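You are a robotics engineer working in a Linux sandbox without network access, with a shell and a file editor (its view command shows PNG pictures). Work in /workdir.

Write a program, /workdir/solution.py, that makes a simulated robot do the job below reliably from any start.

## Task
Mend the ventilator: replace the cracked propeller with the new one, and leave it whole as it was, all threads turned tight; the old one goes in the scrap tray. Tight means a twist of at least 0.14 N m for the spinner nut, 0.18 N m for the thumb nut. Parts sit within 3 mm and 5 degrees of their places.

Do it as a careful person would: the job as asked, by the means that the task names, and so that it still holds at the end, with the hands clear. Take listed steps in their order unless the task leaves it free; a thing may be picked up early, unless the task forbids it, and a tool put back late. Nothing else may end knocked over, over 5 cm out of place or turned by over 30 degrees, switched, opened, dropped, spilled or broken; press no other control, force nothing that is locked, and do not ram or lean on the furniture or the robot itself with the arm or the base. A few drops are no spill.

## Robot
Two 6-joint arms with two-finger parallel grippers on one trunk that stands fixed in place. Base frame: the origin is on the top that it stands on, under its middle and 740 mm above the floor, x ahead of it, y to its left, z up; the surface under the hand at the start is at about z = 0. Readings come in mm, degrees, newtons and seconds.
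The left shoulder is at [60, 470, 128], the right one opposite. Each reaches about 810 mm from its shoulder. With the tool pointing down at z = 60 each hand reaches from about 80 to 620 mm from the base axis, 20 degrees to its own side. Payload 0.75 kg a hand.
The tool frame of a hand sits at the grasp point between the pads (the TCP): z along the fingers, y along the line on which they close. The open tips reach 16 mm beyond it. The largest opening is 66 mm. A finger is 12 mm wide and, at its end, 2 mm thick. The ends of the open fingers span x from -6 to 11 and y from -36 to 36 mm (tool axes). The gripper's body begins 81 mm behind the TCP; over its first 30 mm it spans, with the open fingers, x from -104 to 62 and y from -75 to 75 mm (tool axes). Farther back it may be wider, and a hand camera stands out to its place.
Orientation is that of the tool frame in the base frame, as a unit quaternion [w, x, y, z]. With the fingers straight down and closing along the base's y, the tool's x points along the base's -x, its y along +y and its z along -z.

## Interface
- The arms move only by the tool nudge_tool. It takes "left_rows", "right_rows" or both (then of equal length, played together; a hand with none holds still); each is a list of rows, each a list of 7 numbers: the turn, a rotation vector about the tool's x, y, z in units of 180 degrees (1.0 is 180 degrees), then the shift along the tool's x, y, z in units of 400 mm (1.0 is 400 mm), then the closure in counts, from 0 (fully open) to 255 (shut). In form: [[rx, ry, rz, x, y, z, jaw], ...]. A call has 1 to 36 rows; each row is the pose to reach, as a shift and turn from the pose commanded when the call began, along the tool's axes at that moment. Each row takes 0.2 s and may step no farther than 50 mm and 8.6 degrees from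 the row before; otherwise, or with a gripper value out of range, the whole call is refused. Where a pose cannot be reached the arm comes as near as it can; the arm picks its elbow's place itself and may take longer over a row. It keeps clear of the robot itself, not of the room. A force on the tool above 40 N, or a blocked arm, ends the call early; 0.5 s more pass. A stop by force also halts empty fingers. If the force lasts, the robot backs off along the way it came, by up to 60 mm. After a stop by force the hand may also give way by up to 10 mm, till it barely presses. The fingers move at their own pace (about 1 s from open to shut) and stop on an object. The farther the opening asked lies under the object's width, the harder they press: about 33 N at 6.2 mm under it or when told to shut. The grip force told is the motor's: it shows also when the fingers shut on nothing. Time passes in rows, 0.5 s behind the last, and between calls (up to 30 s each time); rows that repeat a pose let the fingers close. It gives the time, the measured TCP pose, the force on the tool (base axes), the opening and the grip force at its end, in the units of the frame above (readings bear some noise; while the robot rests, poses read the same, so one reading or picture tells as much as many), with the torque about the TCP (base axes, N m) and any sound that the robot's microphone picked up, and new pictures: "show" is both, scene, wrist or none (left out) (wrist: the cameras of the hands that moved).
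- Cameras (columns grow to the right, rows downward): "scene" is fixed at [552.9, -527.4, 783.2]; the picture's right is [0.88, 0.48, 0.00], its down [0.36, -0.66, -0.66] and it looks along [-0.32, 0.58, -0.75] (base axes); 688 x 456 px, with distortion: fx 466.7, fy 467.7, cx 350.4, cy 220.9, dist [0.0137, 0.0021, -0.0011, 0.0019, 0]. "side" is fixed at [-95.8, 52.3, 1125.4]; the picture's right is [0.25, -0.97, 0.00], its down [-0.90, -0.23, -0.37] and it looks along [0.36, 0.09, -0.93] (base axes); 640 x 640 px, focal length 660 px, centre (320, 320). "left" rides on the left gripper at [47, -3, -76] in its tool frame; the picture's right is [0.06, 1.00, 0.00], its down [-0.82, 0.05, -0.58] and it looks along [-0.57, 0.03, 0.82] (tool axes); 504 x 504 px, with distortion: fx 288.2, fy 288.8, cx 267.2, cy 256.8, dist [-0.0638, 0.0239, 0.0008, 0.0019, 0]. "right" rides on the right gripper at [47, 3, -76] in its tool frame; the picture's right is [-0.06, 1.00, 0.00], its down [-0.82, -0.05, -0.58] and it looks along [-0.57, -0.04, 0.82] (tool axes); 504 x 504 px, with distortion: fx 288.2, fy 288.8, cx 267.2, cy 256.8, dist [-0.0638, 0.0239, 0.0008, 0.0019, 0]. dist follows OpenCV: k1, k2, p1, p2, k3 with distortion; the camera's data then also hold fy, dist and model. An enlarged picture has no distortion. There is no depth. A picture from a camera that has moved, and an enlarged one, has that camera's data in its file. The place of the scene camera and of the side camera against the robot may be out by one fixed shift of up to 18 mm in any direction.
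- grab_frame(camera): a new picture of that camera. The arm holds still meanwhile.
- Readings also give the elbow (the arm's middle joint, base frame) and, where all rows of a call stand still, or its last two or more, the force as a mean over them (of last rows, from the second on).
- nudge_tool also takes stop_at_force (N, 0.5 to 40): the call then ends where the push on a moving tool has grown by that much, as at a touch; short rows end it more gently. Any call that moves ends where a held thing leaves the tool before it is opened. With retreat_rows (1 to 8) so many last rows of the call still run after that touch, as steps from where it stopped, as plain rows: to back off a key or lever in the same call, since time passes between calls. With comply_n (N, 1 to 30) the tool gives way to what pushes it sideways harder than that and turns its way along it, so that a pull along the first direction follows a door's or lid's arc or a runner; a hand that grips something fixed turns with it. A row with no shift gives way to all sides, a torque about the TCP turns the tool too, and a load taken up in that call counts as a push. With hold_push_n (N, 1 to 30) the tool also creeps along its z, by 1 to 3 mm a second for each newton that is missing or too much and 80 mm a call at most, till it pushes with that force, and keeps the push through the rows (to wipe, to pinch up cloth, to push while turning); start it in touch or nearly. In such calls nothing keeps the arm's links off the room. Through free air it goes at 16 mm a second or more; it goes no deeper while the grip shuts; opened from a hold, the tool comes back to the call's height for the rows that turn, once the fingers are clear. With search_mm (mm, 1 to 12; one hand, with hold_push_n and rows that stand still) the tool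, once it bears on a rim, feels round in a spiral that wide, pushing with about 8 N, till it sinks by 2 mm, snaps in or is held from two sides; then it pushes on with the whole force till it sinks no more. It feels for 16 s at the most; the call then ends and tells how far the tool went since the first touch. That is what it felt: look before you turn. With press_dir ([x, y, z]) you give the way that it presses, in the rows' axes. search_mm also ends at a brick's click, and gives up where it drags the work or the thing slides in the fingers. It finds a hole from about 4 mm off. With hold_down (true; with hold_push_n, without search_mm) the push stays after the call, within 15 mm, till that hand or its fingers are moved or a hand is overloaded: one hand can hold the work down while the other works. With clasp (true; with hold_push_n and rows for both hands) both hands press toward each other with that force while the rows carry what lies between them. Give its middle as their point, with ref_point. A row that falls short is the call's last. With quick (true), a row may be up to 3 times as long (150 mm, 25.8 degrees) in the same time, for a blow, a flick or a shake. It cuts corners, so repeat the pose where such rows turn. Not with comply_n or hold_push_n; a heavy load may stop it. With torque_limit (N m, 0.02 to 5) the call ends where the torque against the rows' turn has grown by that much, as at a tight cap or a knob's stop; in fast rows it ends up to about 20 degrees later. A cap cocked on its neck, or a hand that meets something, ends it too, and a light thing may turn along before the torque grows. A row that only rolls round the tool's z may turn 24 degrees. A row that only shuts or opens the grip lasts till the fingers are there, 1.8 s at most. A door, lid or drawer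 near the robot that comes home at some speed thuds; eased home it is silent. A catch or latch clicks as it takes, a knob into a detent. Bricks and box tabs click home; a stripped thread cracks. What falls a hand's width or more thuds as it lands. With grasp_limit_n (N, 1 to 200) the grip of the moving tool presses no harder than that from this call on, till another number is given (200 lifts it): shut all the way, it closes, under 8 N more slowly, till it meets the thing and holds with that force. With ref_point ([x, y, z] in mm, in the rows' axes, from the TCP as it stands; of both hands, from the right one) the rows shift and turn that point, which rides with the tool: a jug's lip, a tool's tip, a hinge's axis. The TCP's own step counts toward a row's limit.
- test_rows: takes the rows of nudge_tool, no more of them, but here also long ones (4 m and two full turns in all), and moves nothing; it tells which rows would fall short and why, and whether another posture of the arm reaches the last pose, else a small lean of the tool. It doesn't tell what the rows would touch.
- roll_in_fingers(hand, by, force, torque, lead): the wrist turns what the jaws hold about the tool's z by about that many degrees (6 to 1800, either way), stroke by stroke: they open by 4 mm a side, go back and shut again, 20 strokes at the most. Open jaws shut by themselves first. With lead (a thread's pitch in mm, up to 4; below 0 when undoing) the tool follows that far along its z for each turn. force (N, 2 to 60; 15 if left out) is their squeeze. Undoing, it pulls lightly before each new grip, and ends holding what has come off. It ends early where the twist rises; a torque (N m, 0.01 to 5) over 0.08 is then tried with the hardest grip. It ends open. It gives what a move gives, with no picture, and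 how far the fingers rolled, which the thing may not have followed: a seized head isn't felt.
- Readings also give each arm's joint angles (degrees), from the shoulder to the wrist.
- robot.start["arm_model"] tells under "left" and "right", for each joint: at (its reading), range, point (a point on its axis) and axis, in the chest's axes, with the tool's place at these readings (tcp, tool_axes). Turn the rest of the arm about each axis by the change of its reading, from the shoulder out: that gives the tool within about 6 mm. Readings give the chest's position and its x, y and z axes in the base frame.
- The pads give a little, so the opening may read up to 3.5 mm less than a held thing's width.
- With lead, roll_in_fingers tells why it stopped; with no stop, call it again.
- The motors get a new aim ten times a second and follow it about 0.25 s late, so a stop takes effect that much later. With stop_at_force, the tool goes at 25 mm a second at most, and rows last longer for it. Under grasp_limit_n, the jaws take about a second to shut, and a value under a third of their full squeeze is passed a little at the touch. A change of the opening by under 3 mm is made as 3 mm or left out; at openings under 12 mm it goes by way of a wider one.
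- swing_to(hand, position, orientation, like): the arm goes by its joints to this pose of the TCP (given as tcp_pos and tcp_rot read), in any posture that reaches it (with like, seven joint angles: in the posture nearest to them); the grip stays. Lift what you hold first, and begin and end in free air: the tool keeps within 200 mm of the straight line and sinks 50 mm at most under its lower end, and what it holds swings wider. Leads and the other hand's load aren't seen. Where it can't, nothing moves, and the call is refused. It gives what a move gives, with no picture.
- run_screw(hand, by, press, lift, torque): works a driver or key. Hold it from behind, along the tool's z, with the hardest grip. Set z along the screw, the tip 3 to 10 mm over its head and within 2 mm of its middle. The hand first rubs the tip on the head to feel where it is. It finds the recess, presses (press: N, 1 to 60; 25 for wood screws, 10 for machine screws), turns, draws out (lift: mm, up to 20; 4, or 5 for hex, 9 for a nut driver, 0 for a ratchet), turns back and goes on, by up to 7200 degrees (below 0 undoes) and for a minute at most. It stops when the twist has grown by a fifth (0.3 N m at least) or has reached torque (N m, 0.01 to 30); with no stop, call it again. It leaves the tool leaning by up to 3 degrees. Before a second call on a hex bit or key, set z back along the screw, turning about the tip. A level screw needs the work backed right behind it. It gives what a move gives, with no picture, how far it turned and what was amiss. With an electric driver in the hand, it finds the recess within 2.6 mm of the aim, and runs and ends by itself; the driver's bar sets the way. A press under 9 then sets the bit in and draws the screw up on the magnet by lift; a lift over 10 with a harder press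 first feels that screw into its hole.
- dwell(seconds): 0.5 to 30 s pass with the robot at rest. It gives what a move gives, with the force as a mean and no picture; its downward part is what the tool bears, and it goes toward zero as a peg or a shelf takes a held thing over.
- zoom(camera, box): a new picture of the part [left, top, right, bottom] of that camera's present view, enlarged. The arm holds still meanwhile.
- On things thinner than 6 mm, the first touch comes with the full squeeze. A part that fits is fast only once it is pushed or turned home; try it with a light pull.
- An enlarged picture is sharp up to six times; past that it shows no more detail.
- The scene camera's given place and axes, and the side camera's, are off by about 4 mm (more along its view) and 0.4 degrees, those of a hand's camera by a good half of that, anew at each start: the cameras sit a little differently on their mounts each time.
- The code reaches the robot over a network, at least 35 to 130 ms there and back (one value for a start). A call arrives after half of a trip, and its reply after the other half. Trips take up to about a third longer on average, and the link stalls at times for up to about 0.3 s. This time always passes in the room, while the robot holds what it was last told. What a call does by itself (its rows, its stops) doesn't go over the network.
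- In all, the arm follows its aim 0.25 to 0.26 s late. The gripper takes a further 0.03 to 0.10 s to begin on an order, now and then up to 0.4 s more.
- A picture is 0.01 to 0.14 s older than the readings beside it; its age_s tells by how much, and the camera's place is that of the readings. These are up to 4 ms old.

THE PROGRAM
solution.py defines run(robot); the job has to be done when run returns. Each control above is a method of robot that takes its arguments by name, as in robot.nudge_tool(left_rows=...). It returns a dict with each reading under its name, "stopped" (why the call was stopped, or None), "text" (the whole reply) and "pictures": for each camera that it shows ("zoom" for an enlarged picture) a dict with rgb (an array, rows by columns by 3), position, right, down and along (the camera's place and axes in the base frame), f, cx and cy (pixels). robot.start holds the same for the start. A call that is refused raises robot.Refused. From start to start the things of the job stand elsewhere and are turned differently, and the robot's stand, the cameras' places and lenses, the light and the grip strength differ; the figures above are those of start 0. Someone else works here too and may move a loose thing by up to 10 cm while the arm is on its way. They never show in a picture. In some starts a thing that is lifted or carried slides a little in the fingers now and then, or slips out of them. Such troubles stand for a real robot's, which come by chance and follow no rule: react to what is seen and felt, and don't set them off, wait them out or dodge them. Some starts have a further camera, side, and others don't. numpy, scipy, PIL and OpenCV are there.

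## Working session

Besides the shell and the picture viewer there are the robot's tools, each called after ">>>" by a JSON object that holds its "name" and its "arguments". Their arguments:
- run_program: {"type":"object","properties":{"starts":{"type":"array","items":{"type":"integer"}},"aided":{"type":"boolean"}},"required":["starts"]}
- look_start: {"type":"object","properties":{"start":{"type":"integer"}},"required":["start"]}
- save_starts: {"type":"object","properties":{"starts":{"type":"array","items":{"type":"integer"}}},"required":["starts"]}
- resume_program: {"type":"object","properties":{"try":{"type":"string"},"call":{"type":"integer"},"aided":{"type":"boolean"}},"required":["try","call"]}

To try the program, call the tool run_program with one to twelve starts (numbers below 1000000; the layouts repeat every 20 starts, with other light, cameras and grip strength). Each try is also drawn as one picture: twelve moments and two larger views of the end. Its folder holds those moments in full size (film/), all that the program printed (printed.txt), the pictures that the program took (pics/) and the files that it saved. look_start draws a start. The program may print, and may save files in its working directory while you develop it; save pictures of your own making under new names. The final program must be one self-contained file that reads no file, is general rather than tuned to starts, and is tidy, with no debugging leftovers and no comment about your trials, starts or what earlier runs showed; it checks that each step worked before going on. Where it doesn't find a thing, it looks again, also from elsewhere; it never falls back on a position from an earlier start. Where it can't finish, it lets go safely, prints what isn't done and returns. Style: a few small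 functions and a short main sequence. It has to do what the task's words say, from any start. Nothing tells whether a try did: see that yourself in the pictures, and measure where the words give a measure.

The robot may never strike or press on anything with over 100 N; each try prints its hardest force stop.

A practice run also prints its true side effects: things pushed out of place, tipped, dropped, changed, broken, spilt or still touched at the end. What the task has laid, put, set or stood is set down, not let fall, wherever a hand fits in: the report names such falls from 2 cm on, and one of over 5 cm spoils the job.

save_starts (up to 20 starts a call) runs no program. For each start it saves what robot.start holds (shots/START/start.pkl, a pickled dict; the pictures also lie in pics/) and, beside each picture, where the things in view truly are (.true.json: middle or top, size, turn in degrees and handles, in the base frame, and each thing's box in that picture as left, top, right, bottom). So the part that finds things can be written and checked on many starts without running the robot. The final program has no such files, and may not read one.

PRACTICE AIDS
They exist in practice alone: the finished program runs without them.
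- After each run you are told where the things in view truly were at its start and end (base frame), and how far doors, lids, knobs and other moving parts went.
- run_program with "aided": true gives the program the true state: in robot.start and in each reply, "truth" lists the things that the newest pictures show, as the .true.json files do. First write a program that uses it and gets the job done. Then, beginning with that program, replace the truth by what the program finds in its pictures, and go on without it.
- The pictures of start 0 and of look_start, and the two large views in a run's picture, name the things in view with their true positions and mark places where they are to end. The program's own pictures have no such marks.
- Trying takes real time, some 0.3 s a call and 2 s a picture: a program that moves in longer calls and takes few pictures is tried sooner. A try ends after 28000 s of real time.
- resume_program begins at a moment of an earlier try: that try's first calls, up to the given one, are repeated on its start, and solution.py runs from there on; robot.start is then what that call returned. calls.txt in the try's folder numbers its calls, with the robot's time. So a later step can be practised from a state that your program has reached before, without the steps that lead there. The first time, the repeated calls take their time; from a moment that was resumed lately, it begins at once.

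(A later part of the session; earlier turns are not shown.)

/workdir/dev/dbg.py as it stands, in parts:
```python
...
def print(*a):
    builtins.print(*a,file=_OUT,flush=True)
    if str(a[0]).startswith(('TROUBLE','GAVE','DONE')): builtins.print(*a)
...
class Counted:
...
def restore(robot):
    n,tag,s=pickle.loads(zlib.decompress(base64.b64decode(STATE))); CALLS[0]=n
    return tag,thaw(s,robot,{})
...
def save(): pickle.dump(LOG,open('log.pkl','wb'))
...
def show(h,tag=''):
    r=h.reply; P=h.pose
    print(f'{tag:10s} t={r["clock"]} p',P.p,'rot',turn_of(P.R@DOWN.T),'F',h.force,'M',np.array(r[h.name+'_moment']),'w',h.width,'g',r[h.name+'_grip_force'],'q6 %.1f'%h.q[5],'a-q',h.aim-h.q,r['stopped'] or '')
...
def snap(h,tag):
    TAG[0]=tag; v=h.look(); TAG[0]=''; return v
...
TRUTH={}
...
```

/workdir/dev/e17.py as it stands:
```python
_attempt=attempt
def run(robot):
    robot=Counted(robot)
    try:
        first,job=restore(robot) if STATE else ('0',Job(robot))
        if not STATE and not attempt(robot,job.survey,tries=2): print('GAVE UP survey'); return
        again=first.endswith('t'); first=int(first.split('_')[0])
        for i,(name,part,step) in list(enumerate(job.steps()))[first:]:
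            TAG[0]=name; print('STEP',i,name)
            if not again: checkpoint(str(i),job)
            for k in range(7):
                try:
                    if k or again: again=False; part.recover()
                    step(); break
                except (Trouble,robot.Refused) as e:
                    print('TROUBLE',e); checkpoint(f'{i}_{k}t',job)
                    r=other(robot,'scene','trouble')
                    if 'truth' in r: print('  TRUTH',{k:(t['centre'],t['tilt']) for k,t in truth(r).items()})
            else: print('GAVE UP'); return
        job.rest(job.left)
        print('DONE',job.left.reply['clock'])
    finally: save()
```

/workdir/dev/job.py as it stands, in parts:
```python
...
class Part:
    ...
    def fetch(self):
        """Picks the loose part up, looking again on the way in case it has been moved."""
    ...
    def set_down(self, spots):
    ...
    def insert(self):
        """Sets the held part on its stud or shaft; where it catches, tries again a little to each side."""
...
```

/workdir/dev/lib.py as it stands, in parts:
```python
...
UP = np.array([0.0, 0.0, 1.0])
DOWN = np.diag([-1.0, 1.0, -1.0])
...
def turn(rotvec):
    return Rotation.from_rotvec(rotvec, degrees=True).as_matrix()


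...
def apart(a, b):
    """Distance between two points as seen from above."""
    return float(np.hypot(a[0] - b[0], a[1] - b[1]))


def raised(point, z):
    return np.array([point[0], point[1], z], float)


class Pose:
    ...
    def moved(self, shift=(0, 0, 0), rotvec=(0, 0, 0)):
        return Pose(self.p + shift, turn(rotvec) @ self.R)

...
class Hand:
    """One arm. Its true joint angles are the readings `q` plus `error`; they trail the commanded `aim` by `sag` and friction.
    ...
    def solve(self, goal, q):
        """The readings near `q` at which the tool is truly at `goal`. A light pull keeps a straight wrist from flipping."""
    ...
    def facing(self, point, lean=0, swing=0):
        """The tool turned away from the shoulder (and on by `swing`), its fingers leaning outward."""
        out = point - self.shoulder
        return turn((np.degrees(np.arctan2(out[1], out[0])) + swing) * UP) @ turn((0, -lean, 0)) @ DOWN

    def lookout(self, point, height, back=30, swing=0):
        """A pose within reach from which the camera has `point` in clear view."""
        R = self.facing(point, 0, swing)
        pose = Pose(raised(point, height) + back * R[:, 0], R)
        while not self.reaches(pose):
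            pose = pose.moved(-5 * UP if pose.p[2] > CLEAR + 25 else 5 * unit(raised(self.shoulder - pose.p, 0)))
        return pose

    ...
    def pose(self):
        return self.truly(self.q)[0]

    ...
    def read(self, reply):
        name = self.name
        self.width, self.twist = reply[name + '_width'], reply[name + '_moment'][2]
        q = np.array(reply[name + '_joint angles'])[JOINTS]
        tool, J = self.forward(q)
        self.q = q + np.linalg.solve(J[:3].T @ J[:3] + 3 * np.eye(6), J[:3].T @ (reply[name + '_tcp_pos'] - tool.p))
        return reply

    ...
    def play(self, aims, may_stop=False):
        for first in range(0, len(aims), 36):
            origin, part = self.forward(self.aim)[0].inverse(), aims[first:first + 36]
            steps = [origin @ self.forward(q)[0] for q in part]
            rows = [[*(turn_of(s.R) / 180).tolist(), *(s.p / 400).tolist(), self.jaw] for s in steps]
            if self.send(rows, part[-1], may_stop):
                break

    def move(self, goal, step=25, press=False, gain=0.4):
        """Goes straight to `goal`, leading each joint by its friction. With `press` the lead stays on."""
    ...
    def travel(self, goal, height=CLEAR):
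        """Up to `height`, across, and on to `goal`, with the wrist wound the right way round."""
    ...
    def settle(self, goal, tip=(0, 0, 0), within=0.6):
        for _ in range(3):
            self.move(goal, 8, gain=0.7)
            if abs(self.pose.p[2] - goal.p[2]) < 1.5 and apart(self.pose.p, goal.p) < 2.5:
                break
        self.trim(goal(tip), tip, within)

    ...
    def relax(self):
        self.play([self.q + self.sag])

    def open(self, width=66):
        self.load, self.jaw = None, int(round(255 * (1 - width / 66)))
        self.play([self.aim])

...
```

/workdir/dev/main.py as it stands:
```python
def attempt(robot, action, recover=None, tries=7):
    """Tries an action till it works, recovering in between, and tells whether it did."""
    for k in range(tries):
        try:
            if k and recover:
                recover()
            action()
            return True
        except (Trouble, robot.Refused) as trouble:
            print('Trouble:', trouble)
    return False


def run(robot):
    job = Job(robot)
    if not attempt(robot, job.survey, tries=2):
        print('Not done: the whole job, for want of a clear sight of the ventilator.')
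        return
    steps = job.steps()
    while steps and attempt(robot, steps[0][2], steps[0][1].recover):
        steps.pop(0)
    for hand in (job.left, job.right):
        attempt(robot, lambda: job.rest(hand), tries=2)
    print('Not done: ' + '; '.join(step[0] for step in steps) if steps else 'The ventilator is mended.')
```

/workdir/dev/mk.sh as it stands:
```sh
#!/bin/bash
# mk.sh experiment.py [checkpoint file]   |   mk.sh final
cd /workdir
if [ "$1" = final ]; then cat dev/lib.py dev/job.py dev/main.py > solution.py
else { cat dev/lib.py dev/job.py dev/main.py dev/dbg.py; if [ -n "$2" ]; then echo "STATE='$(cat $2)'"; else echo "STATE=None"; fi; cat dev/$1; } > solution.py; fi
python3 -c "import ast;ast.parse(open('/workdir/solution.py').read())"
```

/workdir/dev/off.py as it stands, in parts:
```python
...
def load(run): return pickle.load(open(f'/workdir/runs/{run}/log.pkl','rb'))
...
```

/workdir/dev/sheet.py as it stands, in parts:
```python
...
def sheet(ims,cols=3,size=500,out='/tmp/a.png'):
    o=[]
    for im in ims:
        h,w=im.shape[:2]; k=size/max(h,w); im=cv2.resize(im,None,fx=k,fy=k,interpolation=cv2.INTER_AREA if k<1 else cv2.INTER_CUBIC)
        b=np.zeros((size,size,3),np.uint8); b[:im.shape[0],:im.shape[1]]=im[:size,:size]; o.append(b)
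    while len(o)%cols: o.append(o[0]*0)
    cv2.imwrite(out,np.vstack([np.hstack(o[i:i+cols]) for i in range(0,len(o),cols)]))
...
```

```bash
cd /workdir/runs/030_start113; ls pics/*.png | tr '\n' ' '; sed -n 340,386p calls.txt | tr '\n' ';'; cat /workdir/dev/sheet.py; cd ../030_start117;  ls pics/*.png | tail -45 | tr '\n' ' '
```

```text
pics/000_left.png pics/000_right.png pics/000_scene.png pics/000_side.png pics/002_right.png pics/005_left.png pics/007_left.png pics/009_left.png pics/012_left.png pics/014_left.png pics/017_left.png pics/019_left.png pics/023_right.png pics/026_right.png pics/028_right.png pics/031_right.png pics/033_right.png pics/036_right.png pics/101_left.png pics/105_left.png pics/115_left.png pics/123_left.png pics/127_left.png pics/187_left.png pics/191_left.png pics/201_right.png pics/206_right.png pics/212_right.png pics/217_right.png pics/225_right.png pics/227_right.png pics/231_right.png pics/233_right.png pics/235_right.png pics/243_right.png pics/248_right.png pics/257_right.png pics/270_right.png pics/276_left.png pics/278_left.png pics/280_left.png pics/287_left.png pics/291_left.png pics/359_left.png pics/364_left.png pics/366_left.png pics/368_left.png pics/373_left.png pics/376_left.png pics/395_left.png pics/398_left.png pics/400_left.png pics/402_left.png pics/412_left.png pics/420_left.png pics/422_left.png pics/425_left.png pics/427_left.png pics/436_left.png pics/438_left.png pics/441_left.png pics/443_left.png pics/445_left.png pics/453_left.png pics/455_left.png pics/459_left.png pics/461_left.png pics/469_left.png pics/471_left.png pics/474_left.png pics/476_left.png pics/485_left.png pics/487_left.png pics/490_left.png pics/492_left.png pics/500_left.png pics/502_left.png pics/505_left.png pics/507_left.png 340 597.9 s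 nudge_tool;341 599.9 s nudge_tool;342 601.4 s nudge_tool;343 603.0 s nudge_tool;344 603.8 s nudge_tool;345 604.7 s nudge_tool;346 606.7 s nudge_tool;347 607.9 s nudge_tool;348 609.4 s nudge_tool;349 609.5 s grab_frame;350 610.6 s nudge_tool;351 614.4 s nudge_tool;352 614.4 s grab_frame;353 618.4 s nudge_tool;354 618.4 s grab_frame;355 620.4 s nudge_tool;356 620.5 s grab_frame;357 621.8 s nudge_tool;358 623.9 s nudge_tool;359 625.2 s nudge_tool;360 626.3 s nudge_tool;361 627.5 s nudge_tool;362 628.7 s nudge_tool;363 629.8 s nudge_tool;364 632.0 s nudge_tool;365 632.0 s grab_frame;366 634.3 s nudge_tool;367 635.1 s nudge_tool;368 636.4 s nudge_tool;369 638.0 s nudge_tool;370 639.0 s nudge_tool;371 641.9 s nudge_tool;372 643.5 s nudge_tool;373 643.6 s grab_frame;374 645.4 s nudge_tool;375 645.4 s grab_frame;376 646.3 s nudge_tool;377 650.1 s nudge_tool;378 650.1 s grab_frame;379 654.0 s nudge_tool;380 654.1 s grab_frame;381 654.9 s nudge_tool;382 655.9 s nudge_tool;383 658.3 s nudge_tool;384 659.3 s nudge_tool;385 660.9 s nudge_tool;386 664.6 s nudge_tool;import pickle, cv2, numpy as np, sys
def sheet(ims,cols=3,size=500,out='/tmp/a.png'):
    o=[]
    for im in ims:
        h,w=im.shape[:2]; k=size/max(h,w); im=cv2.resize(im,None,fx=k,fy=k,interpolation=cv2.INTER_AREA if k<1 else cv2.INTER_CUBIC)
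        b=np.zeros((size,size,3),np.uint8); b[:im.shape[0],:im.shape[1]]=im[:size,:size]; o.append(b)
    while len(o)%cols: o.append(o[0]*0)
    cv2.imwrite(out,np.vstack([np.hstack(o[i:i+cols]) for i in range(0,len(o),cols)]))
if __name__=='__main__':
    L=pickle.load(open(sys.argv[1]+'/log.pkl','rb'))
    if len(sys.argv)==2: print([(i,l['tag']) for i,l in enumerate(L)]); sys.exit()
    ims=[]
    for t in sys.argv[4:]:
        l=L[int(t)] if t.lstrip('-').isdigit() else [x for x in L if x['tag']==t][0]
        im=l['pic']['rgb'][:,:,::-1].copy(); cv2.putText(im,t+' '+l['tag'],(5,15),0,0.5,(255,255,0),1); ims.append(im)
    sheet(ims,int(sys.argv[2]),int(sys.argv[3]))
pics/335_right.png pics/341_left.png pics/343_left.png pics/351_left.png pics/353_left.png pics/358_left.png pics/360_left.png pics/362_left.png pics/368_left.png pics/372_left.png pics/427_left.png pics/432_left.png pics/434_left.png pics/436_left.png pics/444_left.png pics/447_left.png pics/461_left.png pics/464_left.png pics/466_left.png pics/468_left.png pics/478_left.png pics/487_left.png pics/489_left.png pics/492_left.png pics/494_left.png pics/502_left.png pics/504_left.png pics/507_left.png pics/509_left.png pics/518_left.png pics/520_left.png pics/523_left.png pics/525_left.png pics/533_left.png pics/535_left.png pics/538_left.png pics/540_left.png pics/549_left.png pics/551_left.png pics/554_left.png pics/556_left.png pics/564_left.png pics/566_left.png pics/569_left.png pics/571_left.png 
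```

```bash
cd /workdir; python3 -c "
import sys;sys.path.insert(0,'dev')
from sheet import *
ims=[]
for d,ns in (('030_start113',(402,412,420,425,427,436)),('030_start117',(468,478,487,492,494,502))):
    for n in ns:
        im=cv2.imread(f'runs/{d}/pics/{n}_left.png'); cv2.putText(im,f'{d[-3:]} {n}',(5,15),0,0.5,(255,255,0),1); ims.append(im)
sheet(ims,4,400)
"
```

```text
(no output)
```

View /tmp/a.png

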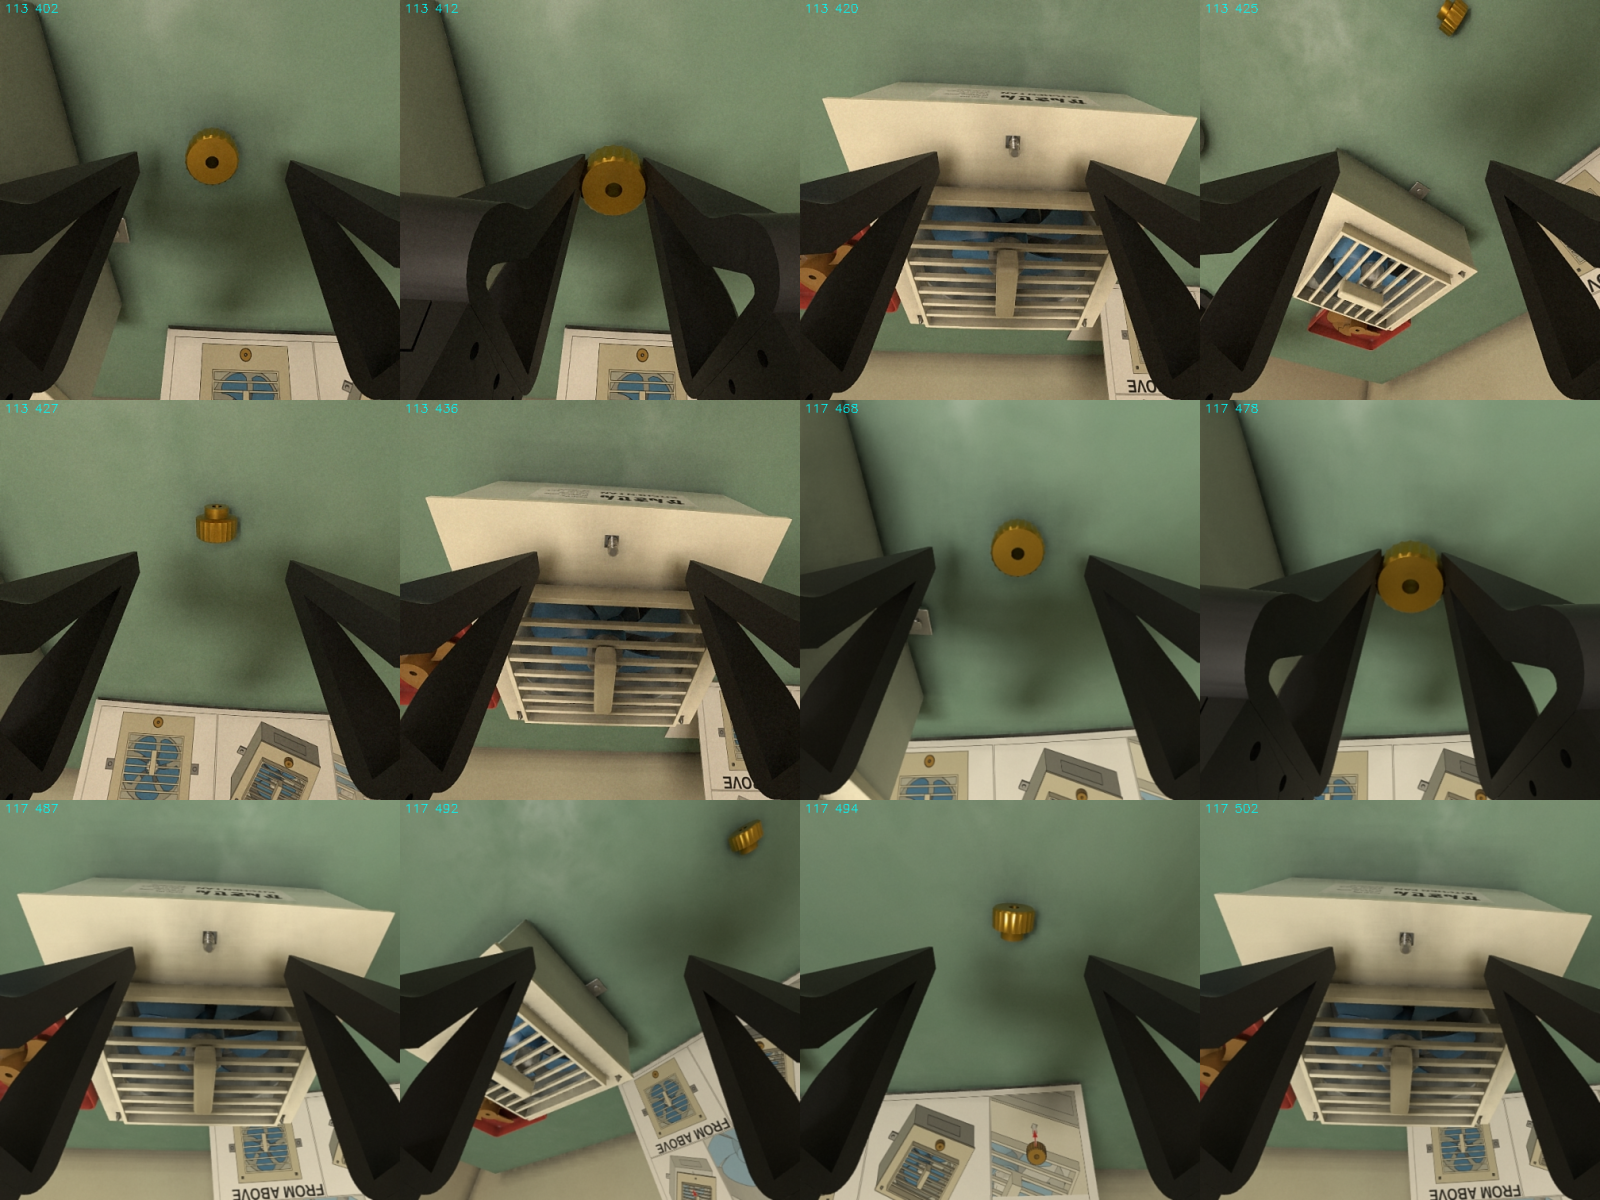

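```bash
cd /workdir; python3 - <<'E'
import pickle,numpy as np
s=pickle.load(open('shots/13/start.pkl','rb'))
m=s['arm_model']['left']
for k,v in m.items(): print(k,v)
E
cat shots/13/pics/000_scene.true.json | head -c 2500; dev/mk.sh e17.py
```

```text
at [-0.13, -3.45, 0.0, 85.5, 0.0, 98.56, -0.21]
range [[-175.0, 175.0], [-104.0, 70.0], [0.0, 0.0], [2.0, 178.0], [-175.0, 175.0], [-105.0, 126.0], [-175.0, 175.0]]
point [[60.0, 470.0, -48.0], [60.0, 470.0, 0.0], [60.0, 470.0, 0.0], [101.4, 470.1, 303.1], [299.5, 470.6, 330.8], [398.5, 470.8, 344.6], [397.4, 470.8, 239.9]]
axis [[0.0, 0.0, -1.0], [-0.0023, 1.0, 0.0], [0.0, 0.0, 0.0], [-0.0023, 1.0, 0.0], [-0.9904, -0.0023, -0.1384], [-0.0023, 1.0, -0.0001], [0.0106, 0.0001, 0.9999]]
slides [False, False, False, False, False, False, False]
tcp [396.5, 470.8, 144.9]
tool_axes [[-1.0, 0.0006, 0.0098], [0.0006, 1.0, -0.0001], [-0.0098, -0.0001, -1.0]]
{"time_s": 0.0, "things": [{"name": "propeller", "centre": [156.0, -215.0, 16.0], "size": [145.0, 144.0, 32.0], "yaw": 114.0, "tilt": 0, "foot_top_z": [0.0, 32.0], "box": [338, 317, 412, 389]}, {"name": "louvre panel", "centre": [307.0, 0.0, 105.0], "size": [204.0, 229.0, 40.0], "yaw": -90.0, "tilt": 0, "foot_top_z": [85.0, 125.0], "box": [268, 168, 412, 287]}, {"name": "spinner nut", "centre": [320.0, 0.0, 83.0], "size": [32.0, 32.0, 25.0], "yaw": -90.0, "tilt": 0, "foot_top_z": [70.0, 95.0], "box": [337, 213, 352, 230]}, {"name": "thumb nut", "centre": [213.0, 0.0, 100.0], "size": [27.0, 26.0, 20.0], "yaw": -90.0, "tilt": 0, "foot_top_z": [90.0, 110.0], "box": [303, 240, 317, 255]}, {"name": "cracked propeller", "centre": [321.0, 0.0, 54.0], "size": [145.0, 144.0, 32.0], "yaw": -90.0, "tilt": 0, "foot_top_z": [38.0, 70.0], "box": [311, 204, 375, 252]}, {"name": "scrap tray",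 "top": [420.0, -250.0, 4.0], "size": [170.0, 170.0], "yaw": -90.0}, {"name": "fan leaflet", "centre": [562.0, 349.0, 133.0], "size": [420.0, 193.0, 265.0], "yaw": -93.0, "tilt": 0, "foot_top_z": [0.0, 265.0], "box": [227, -13, 386, 173]}, {"name": "scrap tray", "centre": [420.0, -250.0, 15.0], "size": [180.0, 180.0, 30.0], "yaw": -90.0, "tilt": 0, "foot_top_z": [0.0, 30.0], "box": [408, 221, 523, 325]}]}
```

>>> {"name": "run_program", "arguments": {"starts": [113,117,119], "aided": true}}

```text
start 113: the program ran to its end; ended at 724 s after 417 calls; force stops 0; side effects: none; picture: runs/031_start113/film.png
truly, at the start (base frame, mm): propeller middle [156.0, -215.0, 16.0], turned 114.0 degrees; louvre panel middle [307.0, 0.0, 105.0], turned -90.0 degrees; spinner nut middle [320.0, 0.0, 83.0], turned -90.0 degrees; thumb nut middle [213.0, 0.0, 100.0], turned -90.0 degrees; cracked propeller middle [321.0, 0.0, 54.0], turned -90.0 degrees; scrap tray top [420.0, -250.0, 4.0], turned -90.0 degrees; scrap tray middle [420.0, -250.0, 15.0], turned -90.0 degrees; fan leaflet middle [562.0, 349.0, 133.0], turned -93.0 degrees
truly, at the end (base frame, mm): propeller middle [318.0, 0.0, 54.0], turned 98.0 degrees; louvre panel middle [307.0, 0.0, 105.0], turned -90.0 degrees; spinner nut middle [320.0, 0.0, 83.0], turned -65.0 degrees; thumb nut middle [213.0, 0.0, 100.0], turned -95.0 degrees; cracked propeller middle [422.0, -250.0, 20.0], turned -115.0 degrees; scrap tray top [420.0, -250.0, 4.0], turned -90.0 degrees; scrap tray middle [420.0, -250.0, 15.0], turned -90.0 degrees; fan leaflet middle [562.0, 349.0, 133.0], turned -93.0 degrees
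DONE 723.9

start 117: the program ran to its end; ended at 781 s after 419 calls; force stops 0; side effects: none; picture: runs/031_start117/film.png
truly, at the start (base frame, mm): propeller middle [170.0, -67.0, 16.0], turned -140.0 degrees; louvre panel middle [357.0, 100.0, 105.0], turned -90.0 degrees; spinner nut middle [370.0, 100.0, 83.0], turned -90.0 degrees; thumb nut middle [263.0, 100.0, 100.0], turned -90.0 degrees; cracked propeller middle [371.0, 100.0, 54.0], turned -90.0 degrees; scrap tray top [470.0, -150.0, 4.0], turned -90.0 degrees; scrap tray middle [470.0, -150.0, 15.0], turned -90.0 degrees; fan leaflet middle [627.0, 336.0, 133.0], turned -80.0 degrees
truly, at the end (base frame, mm): propeller middle [370.0, 99.0, 54.0], turned -154.0 degrees; louvre panel middle [357.0, 100.0, 105.0], turned -90.0 degrees; spinner nut middle [370.0, 100.0, 83.0], turned -66.0 degrees; thumb nut middle [263.0, 100.0, 100.0], turned -97.0 degrees; cracked propeller middle [470.0, -150.0, 20.0], turned -111.0 degrees; scrap tray top [470.0, -150.0, 4.0], turned -90.0 degrees; scrap tray middle [470.0, -150.0, 15.0], turned -90.0 degrees
DONE 781.0

start 119: the program ran to its end; ended at 748 s after 428 calls; force stops 0; side effects: none; picture: runs/031_start119/film.png
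truly, at the start (base frame, mm): propeller middle [73.0, -250.0, 16.0], turned 146.0 degrees; louvre panel middle [257.0, 0.0, 105.0], turned -90.0 degrees; spinner nut middle [270.0, 0.0, 83.0], turned -90.0 degrees; thumb nut middle [163.0, 0.0, 100.0], turned -90.0 degrees; cracked propeller middle [271.0, 0.0, 54.0], turned -90.0 degrees; scrap tray top [370.0, -250.0, 4.0], turned -90.0 degrees; scrap tray middle [370.0, -250.0, 15.0], turned -90.0 degrees; fan leaflet middle [478.0, 345.0, 133.0], turned -78.0 degrees
truly, at the end (base frame, mm): propeller middle [268.0, -1.0, 54.0], turned 125.0 degrees; louvre panel middle [257.0, 1.0, 105.0], turned -90.0 degrees; spinner nut middle [270.0, 0.0, 83.0], turned -69.0 degrees; thumb nut middle [163.0, 0.0, 100.0], turned -113.0 degrees; cracked propeller middle [371.0, -250.0, 20.0], turned -120.0 degrees; scrap tray top [370.0, -250.0, 4.0], turned -90.0 degrees; scrap tray middle [370.0, -250.0, 15.0], turned -90.0 degrees; fan leaflet middle [478.0, 345.0, 133.0], turned -78.0 degrees
DONE 747.5
```

```bash
cd /workdir; cat > solution.py <<'E'
def run(robot):
    def tr(r):
        t=r['truth']; t=t['things'] if isinstance(t,dict) else t
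        return [(x['centre'],x['tilt'],x['yaw']) for x in t if x['name']=='thumb nut']
    r=robot.grab_frame(camera='scene'); print(r['clock'],r['left_tcp_pos'],r['left_width'],tr(r))
    for k in range(10):
        r=robot.nudge_tool(left_rows=[[0,0,0,0,0,-12/400,255]],show='scene')
        print(r['clock'],r['left_tcp_pos'],r['left_width'],r['stopped'],tr(r),[l for l in r['text'].split('\n') if 'sound' in l or 'heard' in l])
E
python3 - <<'E'
import json,glob
for f in sorted(glob.glob('/workdir/runs/030_start119/pics/*_left.json')):
    j=json.load(open(f)); print(f[-13:-10],[round(x) for x in j['position']],end='; ')
E
```

```text
000 [241, 30, 350]; 005 [170, 140, 364]; 007 [215, 130, 366]; 010 [181, 176, 358]; 012 [313, 131, 284]; 015 [235, 71, 261]; 017 [139, 47, 286]; 020 [153, 137, 265]; 099 [161, -46, 223]; 104 [159, 178, 134]; 114 [218, -1, 238]; 123 [215, -2, 233]; 127 [-53, 191, 155]; 196 [281, -44, 219]; 201 [232, 176, 137]; 287 [229, 240, 276]; 289 [234, 177, 169]; 291 [233, 177, 129]; 297 [234, 176, 126]; 301 [223, -1, 205]; 365 [222, -2, 204]; 369 [9, 272, 281]; 373 [-53, 188, 186]; 375 [-51, 189, 148]; 390 [216, 1, 236]; 392 [216, -1, 262]; 396 [17, 268, 276]; 399 [-53, 185, 190]; 401 [-50, 187, 147]; 409 [-50, 184, 148]; 412 [218, -1, 239]; 428 [215, 0, 242]; 431 [165, 250, 280]; 433 [158, 174, 171]; 435 [157, 174, 130]; 445 [159, 174, 133]; 448 [115, -2, 226]; 516 [113, -2, 228]; 
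```

>>> {"name": "resume_program", "arguments": {"try": "030_start113", "call": 365, "aided": true}}

```text
start 113: the program crashed; ended at 632 s after 1 calls; force stops 0; side effects: kf nut is still touched; picture: runs/032_start113/film.png
truly, at the start (base frame, mm): propeller middle [156.0, -215.0, 16.0], turned 114.0 degrees; louvre panel middle [307.0, 0.0, 105.0], turned -90.0 degrees; spinner nut middle [320.0, 0.0, 83.0], turned -90.0 degrees; thumb nut middle [213.0, 0.0, 100.0], turned -90.0 degrees; cracked propeller middle [321.0, 0.0, 54.0], turned -90.0 degrees; scrap tray top [420.0, -250.0, 4.0], turned -90.0 degrees; scrap tray middle [420.0, -250.0, 15.0], turned -90.0 degrees; fan leaflet middle [562.0, 349.0, 133.0], turned -93.0 degrees
truly, at the end (base frame, mm): propeller middle [319.0, 1.0, 54.0], turned 97.0 degrees; louvre panel middle [307.0, -1.0, 105.0], turned -90.0 degrees; spinner nut middle [320.0, 0.0, 83.0], turned -83.0 degrees; thumb nut middle [255.0, 179.0, 39.0], turned -70.0 degrees; cracked propeller middle [421.0, -249.0, 20.0], turned -119.0 degrees; scrap tray top [420.0, -250.0, 4.0], turned -90.0 degrees; fan leaflet middle [562.0, 349.0, 133.0], turned -93.0 degrees; scrap tray middle [420.0, -250.0, 15.0], turned -90.0 degrees
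Traceback (most recent call last):
  File "solution.py", line 5, in run
    r=robot.grab_frame(camera='scene'); print(r['clock'],r['left_tcp_pos'],r['left_width'],tr(r))
                                              ~^^^^^^^^^
KeyError: 'clock'
```

```bash
cd /workdir; sed -i "s/r=robot.grab_frame(camera='scene'); print(r\['clock'\],r\['left_tcp_pos'\],r\['left_width'\],tr(r))/r=robot.grab_frame(camera='scene'); print(tr(r))/" solution.py; cat solution.py | head -6
```

```text
def run(robot):
    def tr(r):
        t=r['truth']; t=t['things'] if isinstance(t,dict) else t
        return [(x['centre'],x['tilt'],x['yaw']) for x in t if x['name']=='thumb nut']
    r=robot.grab_frame(camera='scene'); print(tr(r))
    for k in range(10):
```

>>> {"name": "resume_program", "arguments": {"try": "030_start113", "call": 365, "aided": true}}

```text
start 113: the program ran to its end; ended at 640 s after 11 calls; force stops 0; side effects: none; picture: runs/033_start113/film.png
truly, at the start (base frame, mm): propeller middle [156.0, -215.0, 16.0], turned 114.0 degrees; louvre panel middle [307.0, 0.0, 105.0], turned -90.0 degrees; spinner nut middle [320.0, 0.0, 83.0], turned -90.0 degrees; thumb nut middle [213.0, 0.0, 100.0], turned -90.0 degrees; cracked propeller middle [321.0, 0.0, 54.0], turned -90.0 degrees; scrap tray top [420.0, -250.0, 4.0], turned -90.0 degrees; scrap tray middle [420.0, -250.0, 15.0], turned -90.0 degrees; fan leaflet middle [562.0, 349.0, 133.0], turned -93.0 degrees
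truly, at the end (base frame, mm): propeller middle [319.0, 1.0, 54.0], turned 97.0 degrees; louvre panel middle [307.0, -1.0, 105.0], turned -90.0 degrees; spinner nut middle [320.0, 0.0, 83.0], turned -83.0 degrees; thumb nut middle [283.0, 153.0, 10.0], turned 130.0 degrees; cracked propeller middle [421.0, -249.0, 20.0], turned -119.0 degrees; scrap tray top [420.0, -250.0, 4.0], turned -90.0 degrees; fan leaflet middle [562.0, 349.0, 133.0], turned -93.0 degrees; scrap tray middle [420.0, -250.0, 15.0], turned -90.0 degrees
[([255.0, 179.0, 39.0], 0, -70.0)]
632.9 [255.5, 178.4, 53.7] 25.2 None [([253.0, 182.0, 43.0], 1, -70.0)] []
633.6 [255.1, 179.0, 65.5] 25.2 None [([252.0, 183.0, 55.0], 1, -70.0)] []
634.4 [254.6, 178.1, 77.1] 25.5 None [([252.0, 182.0, 66.0], 1, -71.0)] []
635.7 [254.7, 177.9, 89.1] 0.0 stopped in row 1 (left hand): the held thing left the tool; the commanded pose is now the measured one [([283.0, 153.0, 10.0], 180, 130.0)] []
636.4 [253.3, 180.4, 91.5] 0.0 None [([283.0, 153.0, 10.0], 180, 130.0)] []
637.2 [253.2, 180.5, 102.0] 0.0 None [([283.0, 153.0, 10.0], 180, 130.0)] []
638.0 [253.0, 179.5, 113.5] 0.0 None [([283.0, 153.0, 10.0], 180, 130.0)] []
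638.7 [252.2, 179.1, 125.7] 0.0 None [([283.0, 153.0, 10.0], 180, 130.0)] []
639.5 [252.6, 178.4, 137.6] 0.0 None [([283.0, 153.0, 10.0], 180, 130.0)] []
640.3 [252.1, 177.6, 149.3] 0.0 None [([283.0, 153.0, 10.0], 180, 130.0)] []
```

>>> {"name": "save_starts", "arguments": {"starts": [24,29,44,49,64,69,25,35,26,39,33,38,20,22,28,21,84,89,45,46]}}

```text
shots/24: start.pkl, pics/000_scene.true.json, pics/000_right.true.json, pics/000_left.true.json, pics/000_side.true.json
shots/29: start.pkl, pics/000_scene.true.json, pics/000_right.true.json, pics/000_left.true.json, pics/000_side.true.json
shots/44: start.pkl, pics/000_scene.true.json, pics/000_right.true.json, pics/000_left.true.json, pics/000_side.true.json
shots/49: start.pkl, pics/000_scene.true.json, pics/000_right.true.json, pics/000_left.true.json, pics/000_side.true.json
shots/64: start.pkl, pics/000_scene.true.json, pics/000_right.true.json, pics/000_left.true.json, pics/000_side.true.json
shots/69: start.pkl, pics/000_scene.true.json, pics/000_right.true.json, pics/000_left.true.json, pics/000_side.true.json
shots/25: start.pkl, pics/000_scene.true.json, pics/000_right.true.json, pics/000_left.true.json, pics/000_side.true.json
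shots/35: start.pkl, pics/000_scene.true.json, pics/000_right.true.json, pics/000_left.true.json, pics/000_side.true.json
shots/26: start.pkl, pics/000_scene.true.json, pics/000_right.true.json, pics/000_left.true.json, pics/000_side.true.json
shots/39: start.pkl, pics/000_scene.true.json, pics/000_right.true.json, pics/000_left.true.json, pics/000_side.true.json
shots/33: start.pkl, pics/000_scene.true.json, pics/000_right.true.json, pics/000_left.true.json, pics/000_side.true.json
shots/38: start.pkl, pics/000_scene.true.json, pics/000_right.true.json, pics/000_left.true.json, pics/000_side.true.json
shots/20: start.pkl, pics/000_scene.true.json, pics/000_right.true.json, pics/000_left.true.json, pics/000_side.true.json
shots/22: start.pkl, pics/000_scene.true.json, pics/000_right.true.json, pics/000_left.true.json, pics/000_side.true.json
shots/28: start.pkl, pics/000_scene.true.json, pics/000_right.true.json, pics/000_left.true.json, pics/000_side.true.json
shots/21: start.pkl, pics/000_scene.true.json, pics/000_right.true.json, pics/000_left.true.json, pics/000_side.true.json
shots/84: start.pkl, pics/000_scene.true.json, pics/000_right.true.json, pics/000_left.true.json, pics/000_side.true.json
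shots/89: start.pkl, pics/000_scene.true.json, pics/000_right.true.json, pics/000_left.true.json, pics/000_side.true.json
shots/45: start.pkl, pics/000_scene.true.json, pics/000_right.true.json, pics/000_left.true.json, pics/000_side.true.json
shots/46: start.pkl, pics/000_scene.true.json, pics/000_right.true.json, pics/000_left.true.json, pics/000_side.true.json
```

```bash
cd /workdir; python3 - <<'E'
import json,glob,numpy as np,pickle
rows=[]
for d in glob.glob('shots/*'):
    T={}
    for f in glob.glob(d+'/pics/*.true.json'):
        for t in json.load(open(f))['things']:
            if 'centre' in t: T[t['name']]=t
    s=int(d.split('/')[1]); v=T['spinner nut']['centre'] if 'spinner nut' in T else None
    L=T.get('fan leaflet'); 
    sh=pickle.load(open(d+'/start.pkl','rb'))['arm_model']['left']['point'][1]
    if L:
        a=np.radians(L['yaw']); u=np.array([np.cos(a),np.sin(a)]); n=np.array([u[1],-u[0]]); n=n if n[0]<0 else -n
        c=np.array(L['centre'][:2]); c1,c2=c+n*L['size'][1]/2+u*L['size'][0]/2,c+n*L['size'][1]/2-u*L['size'][0]/2
        rows.append((s%20,s,v[:2],sh[:2],L['centre'][:2],L['yaw'],L['size'],(c1-v[:2]).round().tolist(),(c2-v[:2]).round().tolist()))
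    else: rows.append((s%20,s,v[:2],sh[:2]))
for r in sorted(rows): print(*r)
E
```

```text
0 0 [320.0, 100.0] [60.0, 470.0]
0 20 [320.0, 100.0] [60.0, 470.0] [528.0, 476.0] -94.0 [420.0, 193.0, 265.0] [97.0, 173.0] [126.0, 592.0]
1 1 [420.0, 100.0] [60.0, 470.0]
1 21 [420.0, 100.0] [60.0, 470.0]
2 2 [370.0, 100.0] [60.0, 470.0]
2 22 [370.0, 100.0] [60.0, 470.0]
3 3 [370.0, 100.0] [60.0, 470.0] [634.0, 333.0] -92.0 [420.0, 193.0, 265.0] [160.0, 26.0] [175.0, 446.0]
3 23 [370.0, 100.0] [60.0, 470.0] [634.0, 333.0] -92.0 [420.0, 193.0, 265.0] [160.0, 26.0] [175.0, 446.0]
4 4 [220.0, 50.0] [60.0, 470.0] [456.0, 418.0] -106.0 [420.0, 193.0, 265.0] [85.0, 193.0] [201.0, 596.0]
4 24 [220.0, 50.0] [60.0, 470.0] [456.0, 418.0] -106.0 [420.0, 193.0, 265.0] [85.0, 193.0] [201.0, 596.0]
4 44 [220.0, 50.0] [60.0, 470.0] [456.0, 418.0] -106.0 [420.0, 193.0, 265.0] [85.0, 193.0] [201.0, 596.0]
4 64 [220.0, 50.0] [60.0, 470.0] [456.0, 418.0] -106.0 [420.0, 193.0, 265.0] [85.0, 193.0] [201.0, 596.0]
4 84 [220.0, 50.0] [60.0, 470.0] [456.0, 418.0] -106.0 [420.0, 193.0, 265.0] [85.0, 193.0] [201.0, 596.0]
5 5 [270.0, 50.0] [60.0, 470.0] [484.0, 399.0] -104.0 [420.0, 193.0, 265.0] [70.0, 169.0] [171.0, 576.0]
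5 25 [270.0, 50.0] [60.0, 470.0] [484.0, 399.0] -104.0 [420.0, 193.0, 265.0] [70.0, 169.0] [171.0, 576.0]
5 45 [270.0, 50.0] [60.0, 470.0] [483.0, 399.0] -103.0 [420.0, 193.0, 265.0] [72.0, 166.0] [166.0, 575.0]
6 6 [270.0, 100.0] [60.0, 470.0] [439.0, 457.0] -77.0 [420.0, 193.0, 265.0] [122.0, 131.0] [28.0, 540.0]
6 26 [270.0, 100.0] [60.0, 470.0] [439.0, 456.0] -77.0 [420.0, 193.0, 265.0] [122.0, 130.0] [28.0, 539.0]
6 46 [270.0, 100.0] [60.0, 470.0] [439.0, 457.0] -77.0 [420.0, 193.0, 265.0] [122.0, 131.0] [28.0, 540.0]
7 7 [370.0, 100.0] [60.0, 470.0] [589.0, 447.0] -80.0 [420.0, 193.0, 265.0] [160.0, 123.0] [87.0, 537.0]
7 27 [370.0, 100.0] [60.0, 470.0] [589.0, 447.0] -80.0 [420.0, 193.0, 265.0] [160.0, 123.0] [87.0, 537.0]
8 8 [420.0, 50.0] [60.0, 470.0]
8 28 [420.0, 50.0] [60.0, 470.0] [673.0, 244.0] -81.0 [420.0, 193.0, 265.0] [191.0, -29.0] [125.0, 386.0]
9 9 [220.0, 50.0] [60.0, 470.0] [476.0, 256.0] -91.0 [420.0, 193.0, 265.0] [156.0, -2.0] [163.0, 418.0]
9 29 [220.0, 50.0] [60.0, 470.0] [476.0, 256.0] -91.0 [420.0, 193.0, 265.0] [156.0, -2.0] [163.0, 418.0]
9 49 [220.0, 50.0] [60.0, 470.0] [476.0, 256.0] -91.0 [420.0, 193.0, 265.0] [156.0, -2.0] [163.0, 418.0]
9 69 [220.0, 50.0] [60.0, 470.0] [476.0, 256.0] -91.0 [420.0, 193.0, 265.0] [156.0, -2.0] [163.0, 418.0]
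9 89 [220.0, 50.0] [60.0, 470.0] [476.0, 256.0] -91.0 [420.0, 193.0, 265.0] [156.0, -2.0] [163.0, 418.0]
10 10 [420.0, 50.0] [60.0, 470.0]
10 30 [420.0, 50.0] [60.0, 470.0]
11 11 [370.0, 100.0] [60.0, 470.0]
11 31 [370.0, 100.0] [60.0, 470.0]
12 12 [420.0, 100.0] [60.0, 470.0] [701.0, 286.0] -87.0 [420.0, 193.0, 265.0] [196.0, -29.0] [174.0, 391.0]
12 32 [420.0, 100.0] [60.0, 470.0] [701.0, 286.0] -87.0 [420.0, 193.0, 265.0] [196.0, -29.0] [174.0, 391.0]
13 13 [320.0, 0.0] [60.0, 470.0] [562.0, 349.0] -93.0 [420.0, 193.0, 265.0] [135.0, 144.0] [157.0, 564.0]
13 33 [320.0, 0.0] [60.0, 470.0] [562.0, 349.0] -93.0 [420.0, 193.0, 265.0] [135.0, 144.0] [157.0, 564.0]
14 14 [370.0, 100.0] [60.0, 470.0] [613.0, 349.0] -82.0 [420.0, 193.0, 265.0] [177.0, 28.0] [118.0, 444.0]
14 34 [370.0, 100.0] [60.0, 470.0] [613.0, 349.0] -82.0 [420.0, 193.0, 265.0] [177.0, 28.0] [118.0, 444.0]
15 15 [270.0, 50.0] [60.0, 470.0]
15 35 [270.0, 50.0] [60.0, 470.0]
16 16 [420.0, 50.0] [60.0, 470.0]
16 36 [420.0, 50.0] [60.0, 470.0]
17 17 [370.0, 100.0] [60.0, 470.0] [627.0, 336.0] -80.0 [420.0, 193.0, 265.0] [198.0, 12.0] [125.0, 426.0]
17 37 [370.0, 100.0] [60.0, 470.0] [627.0, 336.0] -80.0 [420.0, 193.0, 265.0] [198.0, 12.0] [125.0, 426.0]
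18 18 [320.0, 0.0] [60.0, 470.0] [536.0, 371.0] -72.0 [420.0, 193.0, 265.0] [189.0, 141.0] [59.0, 541.0]
18 38 [320.0, 0.0] [60.0, 470.0] [536.0, 371.0] -72.0 [420.0, 193.0, 265.0] [189.0, 141.0] [59.0, 541.0]
19 19 [270.0, 0.0] [60.0, 470.0] [478.0, 345.0] -78.0 [420.0, 193.0, 265.0] [157.0, 120.0] [70.0, 530.0]
19 39 [270.0, 0.0] [60.0, 470.0] [478.0, 345.0] -78.0 [420.0, 193.0, 265.0] [157.0, 120.0] [70.0, 530.0]
```

```bash
cd /workdir; cat > /tmp/k1.py <<'E'
exec(open('/workdir/dev/off.py').read())
class Rb: start=pickle.load(open('/workdir/shots/13/start.pkl','rb'))
h=Hand(Rb,'left')
pad=np.array([3.5,0,10])
for v in [(220,50),(270,100),(270,0),(320,0),(420,50),(420,100)]:
    spot=np.array([v[0]-10,v[1]+200,13.])
    print(v,'r',apart(spot,h.shoulder).__round__())
    for lean,roll in ((0,0),(33,170),(47,0),(47,-10)):
      for dz in (0,50):
        R=h.facing(spot,lean)@turn(roll*UP); g=Pose(spot+dz*UP-R@pad,R)
        q0=np.array(h.q); q0[5]=roll*h.sense
        try: q=h.solve(g,q0); print('  ',lean,roll,dz,q)
        except Trouble as e: print('  ',lean,roll,dz,e)
E
python3 /tmp/k1.py; ls runs/031_start113
```

```text
(220, 50) r 266
   0 0 0 [ 55.71  -1.4  134.93  -0.    46.52  -0.04]
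   0 0 50 [ 55.71  -8.16 130.54  -0.    57.66  -0.04]
   33 170 0 [  55.84  -15.47  160.57   -0.14    1.86 -169.79]
   33 170 50 [  55.92  -27.94  155.76   -0.34   19.14 -169.54]
   47 0 0 [ 55.72 -12.02 168.55   0.02 -23.49  -0.05]
   47 0 50 [ 55.71 -30.47 164.4    0.    -0.88  -0.05]
   47 -10 0 [ 55.46 -12.01 168.56  -0.42 -23.51  10.17]
   47 -10 50 [ 55.59 -30.47 164.41  -0.06  -0.89   9.94]
(270, 100) r 262
   0 0 0 [ 40.36  -2.01 135.69  -0.    46.37  -0.04]
   0 0 50 [ 40.36  -8.84 131.26  -0.    57.62  -0.04]
   33 170 0 [  40.49  -16.27  161.25   -0.15    1.98 -169.78]
   33 170 50 [  40.58  -28.91  156.36   -0.34   19.51 -169.54]
   47 0 0 [ 40.37 -12.76 169.26   0.02 -23.45  -0.05]
   47 0 50 [ 40.36 -31.61 165.     0.    -0.33  -0.04]
   47 -10 0 [ 40.1  -12.75 169.26  -0.43 -23.47  10.17]
   47 -10 50 [ 40.23 -31.61 165.01  -0.03  -0.34   9.9 ]
(270, 0) r 336
   0 0 0 [ 53.47   9.52 120.1   -0.    50.43  -0.04]
   0 0 50 [ 53.47   3.92 116.19  -0.    59.94  -0.04]
   33 170 0 [  53.57   -2.99  147.32   -0.18    2.63 -169.77]
   33 170 50 [  53.62  -12.67  143.65   -0.28   15.97 -169.65]
   47 0 0 [ 53.47  -0.91 155.19   0.01 -21.23  -0.05]
   47 0 50 [ 53.47 -13.77 152.33   0.01  -5.52  -0.06]
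   47 -10 0 [ 53.3   -0.91 155.2   -0.32 -21.25  10.14]
   47 -10 50 [ 53.35 -13.77 152.34  -0.33  -5.53  10.2 ]
(320, 0) r 368
   0 0 0 [ 47.2   14.38 112.74  -0.    52.92  -0.04]
   0 0 50 [ 47.2    9.26 108.94  -0.    61.85  -0.04]
   33 170 0 [  47.3     1.86  140.92   -0.24    4.17 -169.72]
   33 170 50 [  47.33   -6.81  137.59   -0.25   16.18 -169.7 ]
   47 0 0 [ 47.2    3.35 148.85   0.01 -19.15  -0.05]
   47 0 50 [ 47.2   -7.83 146.33   0.01  -5.45  -0.06]
   47 -10 0 [ 47.06   3.36 148.85  -0.3  -19.16  10.14]
   47 -10 50 [ 47.09  -7.83 146.33  -0.31  -5.46  10.19]
(420, 50) r 413
   0 0 0 [ 32.15  21.4  101.48  -0.    57.17  -0.04]
   0 0 50 [32.15 16.89 97.73 -0.   65.42 -0.04]
   33 170 0 [  32.25    8.36  131.44   -0.27    7.15 -169.7 ]
   33 170 50 [  32.26    0.87  128.45   -0.21   17.64 -169.75]
   47 0 0 [ 32.15   9.1  139.54   0.01 -15.59  -0.05]
   47 0 50 [ 32.15  -0.29 137.36   0.01  -4.02  -0.05]
   47 -10 0 [ 32.03   9.1  139.55  -0.29 -15.6   10.15]
   47 -10 50 [ 32.06  -0.29 137.37  -0.25  -4.03  10.14]
(420, 100) r 389
   0 0 0 [ 25.9   17.62 107.63  -0.    54.8   -0.04]
   0 0 50 [ 25.9   12.79 103.87  -0.    63.38  -0.04]
   33 170 0 [  26.      4.93  136.57   -0.26    5.46 -169.7 ]
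   33 170 50 [  26.02   -3.16  133.41   -0.23   16.71 -169.73]
   47 0 0 [ 25.9    6.06 144.56   0.01 -17.57  -0.05]
   47 0 50 [ 25.9   -4.21 142.21   0.01  -4.95  -0.05]
   47 -10 0 [ 25.77   6.06 144.57  -0.29 -17.58  10.14]
   47 -10 50 [ 25.8   -4.21 142.22  -0.29  -4.96  10.17]
calls.txt
ck_0.txt
ck_1.txt
ck_2.txt
ck_3.txt
ck_4.txt
ck_5.txt
ck_6.txt
ck_7.txt
dbg.txt
film
film.png
log.pkl
pics
printed.txt
solution.py
```

```bash
cd /workdir; cp -r dev dev_v2_backup 2>/dev/null; mv dev_v2_backup dev/v2; cat > dev/e19.py <<'E'
def run(robot):
    robot=Counted(robot)
    try:
        first,job=restore(robot)
        nut=job.thumb if first=='7' else job.spinner; h=job.left
        bench=h.fan((-10,200,0)); pad=np.array([0,0,10.]); 
        nut.fetch(); nut.set_down([bench])
        c=raised(nut.pose.p,11)
        def tool(c,R,back=0): return Pose(c-R@pad-back*R[:,2],R)
        def pick(c,R):
            h.open(); h.travel(tool(c,R,70),90); h.move(tool(c,R,30)); snap(h,'pre'); h.open(45); h.settle(tool(c,R),pad); h.jaw=255; h.play([h.aim]); show(h,'picked')
            h.move(h.pose.moved(30*UP),10); snap(h,'held')
        def place(c,R):
            h.travel(tool(c+30*UP,R),40); show(h,'over'); snap(h,'held2'); h.move(tool(c-4*UP,R),5,press=True); show(h,'down'); h.relax(); h.open(45); h.move(h.pose.moved(35*UP),12); h.open()
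        def views(tag):
            h.travel(h.lookout(bench,200)); snap(h,tag+' far'); print(tag,TRUTH.get(nut.name))
            for yaw,back in ((0,100),(0,30),(-90,30),(-130,100),(60,30)):
                h.travel(tool(c,turn(yaw*UP)@DOWN,back)); snap(h,f'{tag} {yaw} {back}')
        def flip():
            pick(c,h.facing(c,33)@turn(170*UP)); place(c,h.facing(c,47))
        views('up'); flip(); views('lying')
        c[2]+=3; pick(c,h.facing(c,0)); place(c,h.facing(c,0)@turn(170*UP)); 
        flip(); c[2]-=3; views('down')
    finally: save()
E
dev/mk.sh e19.py runs/031_start113/ck_7.txt; grep CHECKPOINT runs/031_start113/dbg.txt
```

```text
CHECKPOINT 0 call 30
CHECKPOINT 1 call 85
CHECKPOINT 2 call 103
CHECKPOINT 3 call 162
CHECKPOINT 4 call 190
CHECKPOINT 5 call 225
CHECKPOINT 6 call 298
CHECKPOINT 7 call 335
```

>>> {"name": "resume_program", "arguments": {"try": "031_start113", "call": 335, "aided": true}}

```text
start 113: the program crashed; ended at 775 s after 130 calls; force stops 0; side effects: none; picture: runs/035_start113/film.png
truly, at the start (base frame, mm): propeller middle [156.0, -215.0, 16.0], turned 114.0 degrees; louvre panel middle [307.0, 0.0, 105.0], turned -90.0 degrees; spinner nut middle [320.0, 0.0, 83.0], turned -90.0 degrees; thumb nut middle [213.0, 0.0, 100.0], turned -90.0 degrees; cracked propeller middle [321.0, 0.0, 54.0], turned -90.0 degrees; scrap tray top [420.0, -250.0, 4.0], turned -90.0 degrees; scrap tray middle [420.0, -250.0, 15.0], turned -90.0 degrees; fan leaflet middle [562.0, 349.0, 133.0], turned -93.0 degrees
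truly, at the end (base frame, mm): propeller middle [318.0, 0.0, 54.0], turned 98.0 degrees; louvre panel middle [307.0, 0.0, 105.0], turned -90.0 degrees; spinner nut middle [320.0, 0.0, 83.0], turned -65.0 degrees; thumb nut middle [292.0, 255.0, 10.0], turned 107.0 degrees; cracked propeller middle [422.0, -250.0, 20.0], turned -115.0 degrees; scrap tray top [420.0, -250.0, 4.0], turned -90.0 degrees; fan leaflet middle [562.0, 349.0, 133.0], turned -93.0 degrees; scrap tray middle [420.0, -250.0, 15.0], turned -90.0 degrees
Traceback (most recent call last):
  File "solution.py", line 1019, in run
    flip(); c[2]-=3; views('down')
    ~~~~^^
  File "solution.py", line 1016, in flip
    pick(c,h.facing(c,33)@turn(170*UP)); place(c,h.facing(c,47))
                                         ~~~~~^^^^^^^^^^^^^^^^^^
  File "solution.py", line 1010, in place
    h.travel(tool(c+30*UP,R),40); show(h,'over'); snap(h,'held2'); h.move(tool(c-4*UP,R),5,press=True); show(h,'down'); h.relax(); h.open(45); h.move(h.pose.moved(35*UP),12); h.open()
                                                                                                                        ~~~~~~~^^
  File "solution.py", line 433, in relax
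    self.play([self.q + self.sag])
    ~~~~~~~~~^^^^^^^^^^^^^^^^^^^^^
  File "solution.py", line 364, in play
    if self.send(rows, part[-1], may_stop):
       ~~~~~~~~~^^^^^^^^^^^^^^^^^^^^^^^^^^
  File "solution.py", line 349, in send
    stopped = self.read(self.robot.nudge_tool(**{self.name + '_rows': rows}, **options))['stopped']
                        ~~~~~~~~~~~~~~~~~~~~~^^^^^^^^^^^^^^^^^^^^^^^^^^^^^^^^^^^^^^^^^^
  File "solution.py", line 886, in f
    LAST[0]=a(**k); return LAST[0]
            ~^^^^^
Refused: row 1 steps farther than a row can; nothing moved
```

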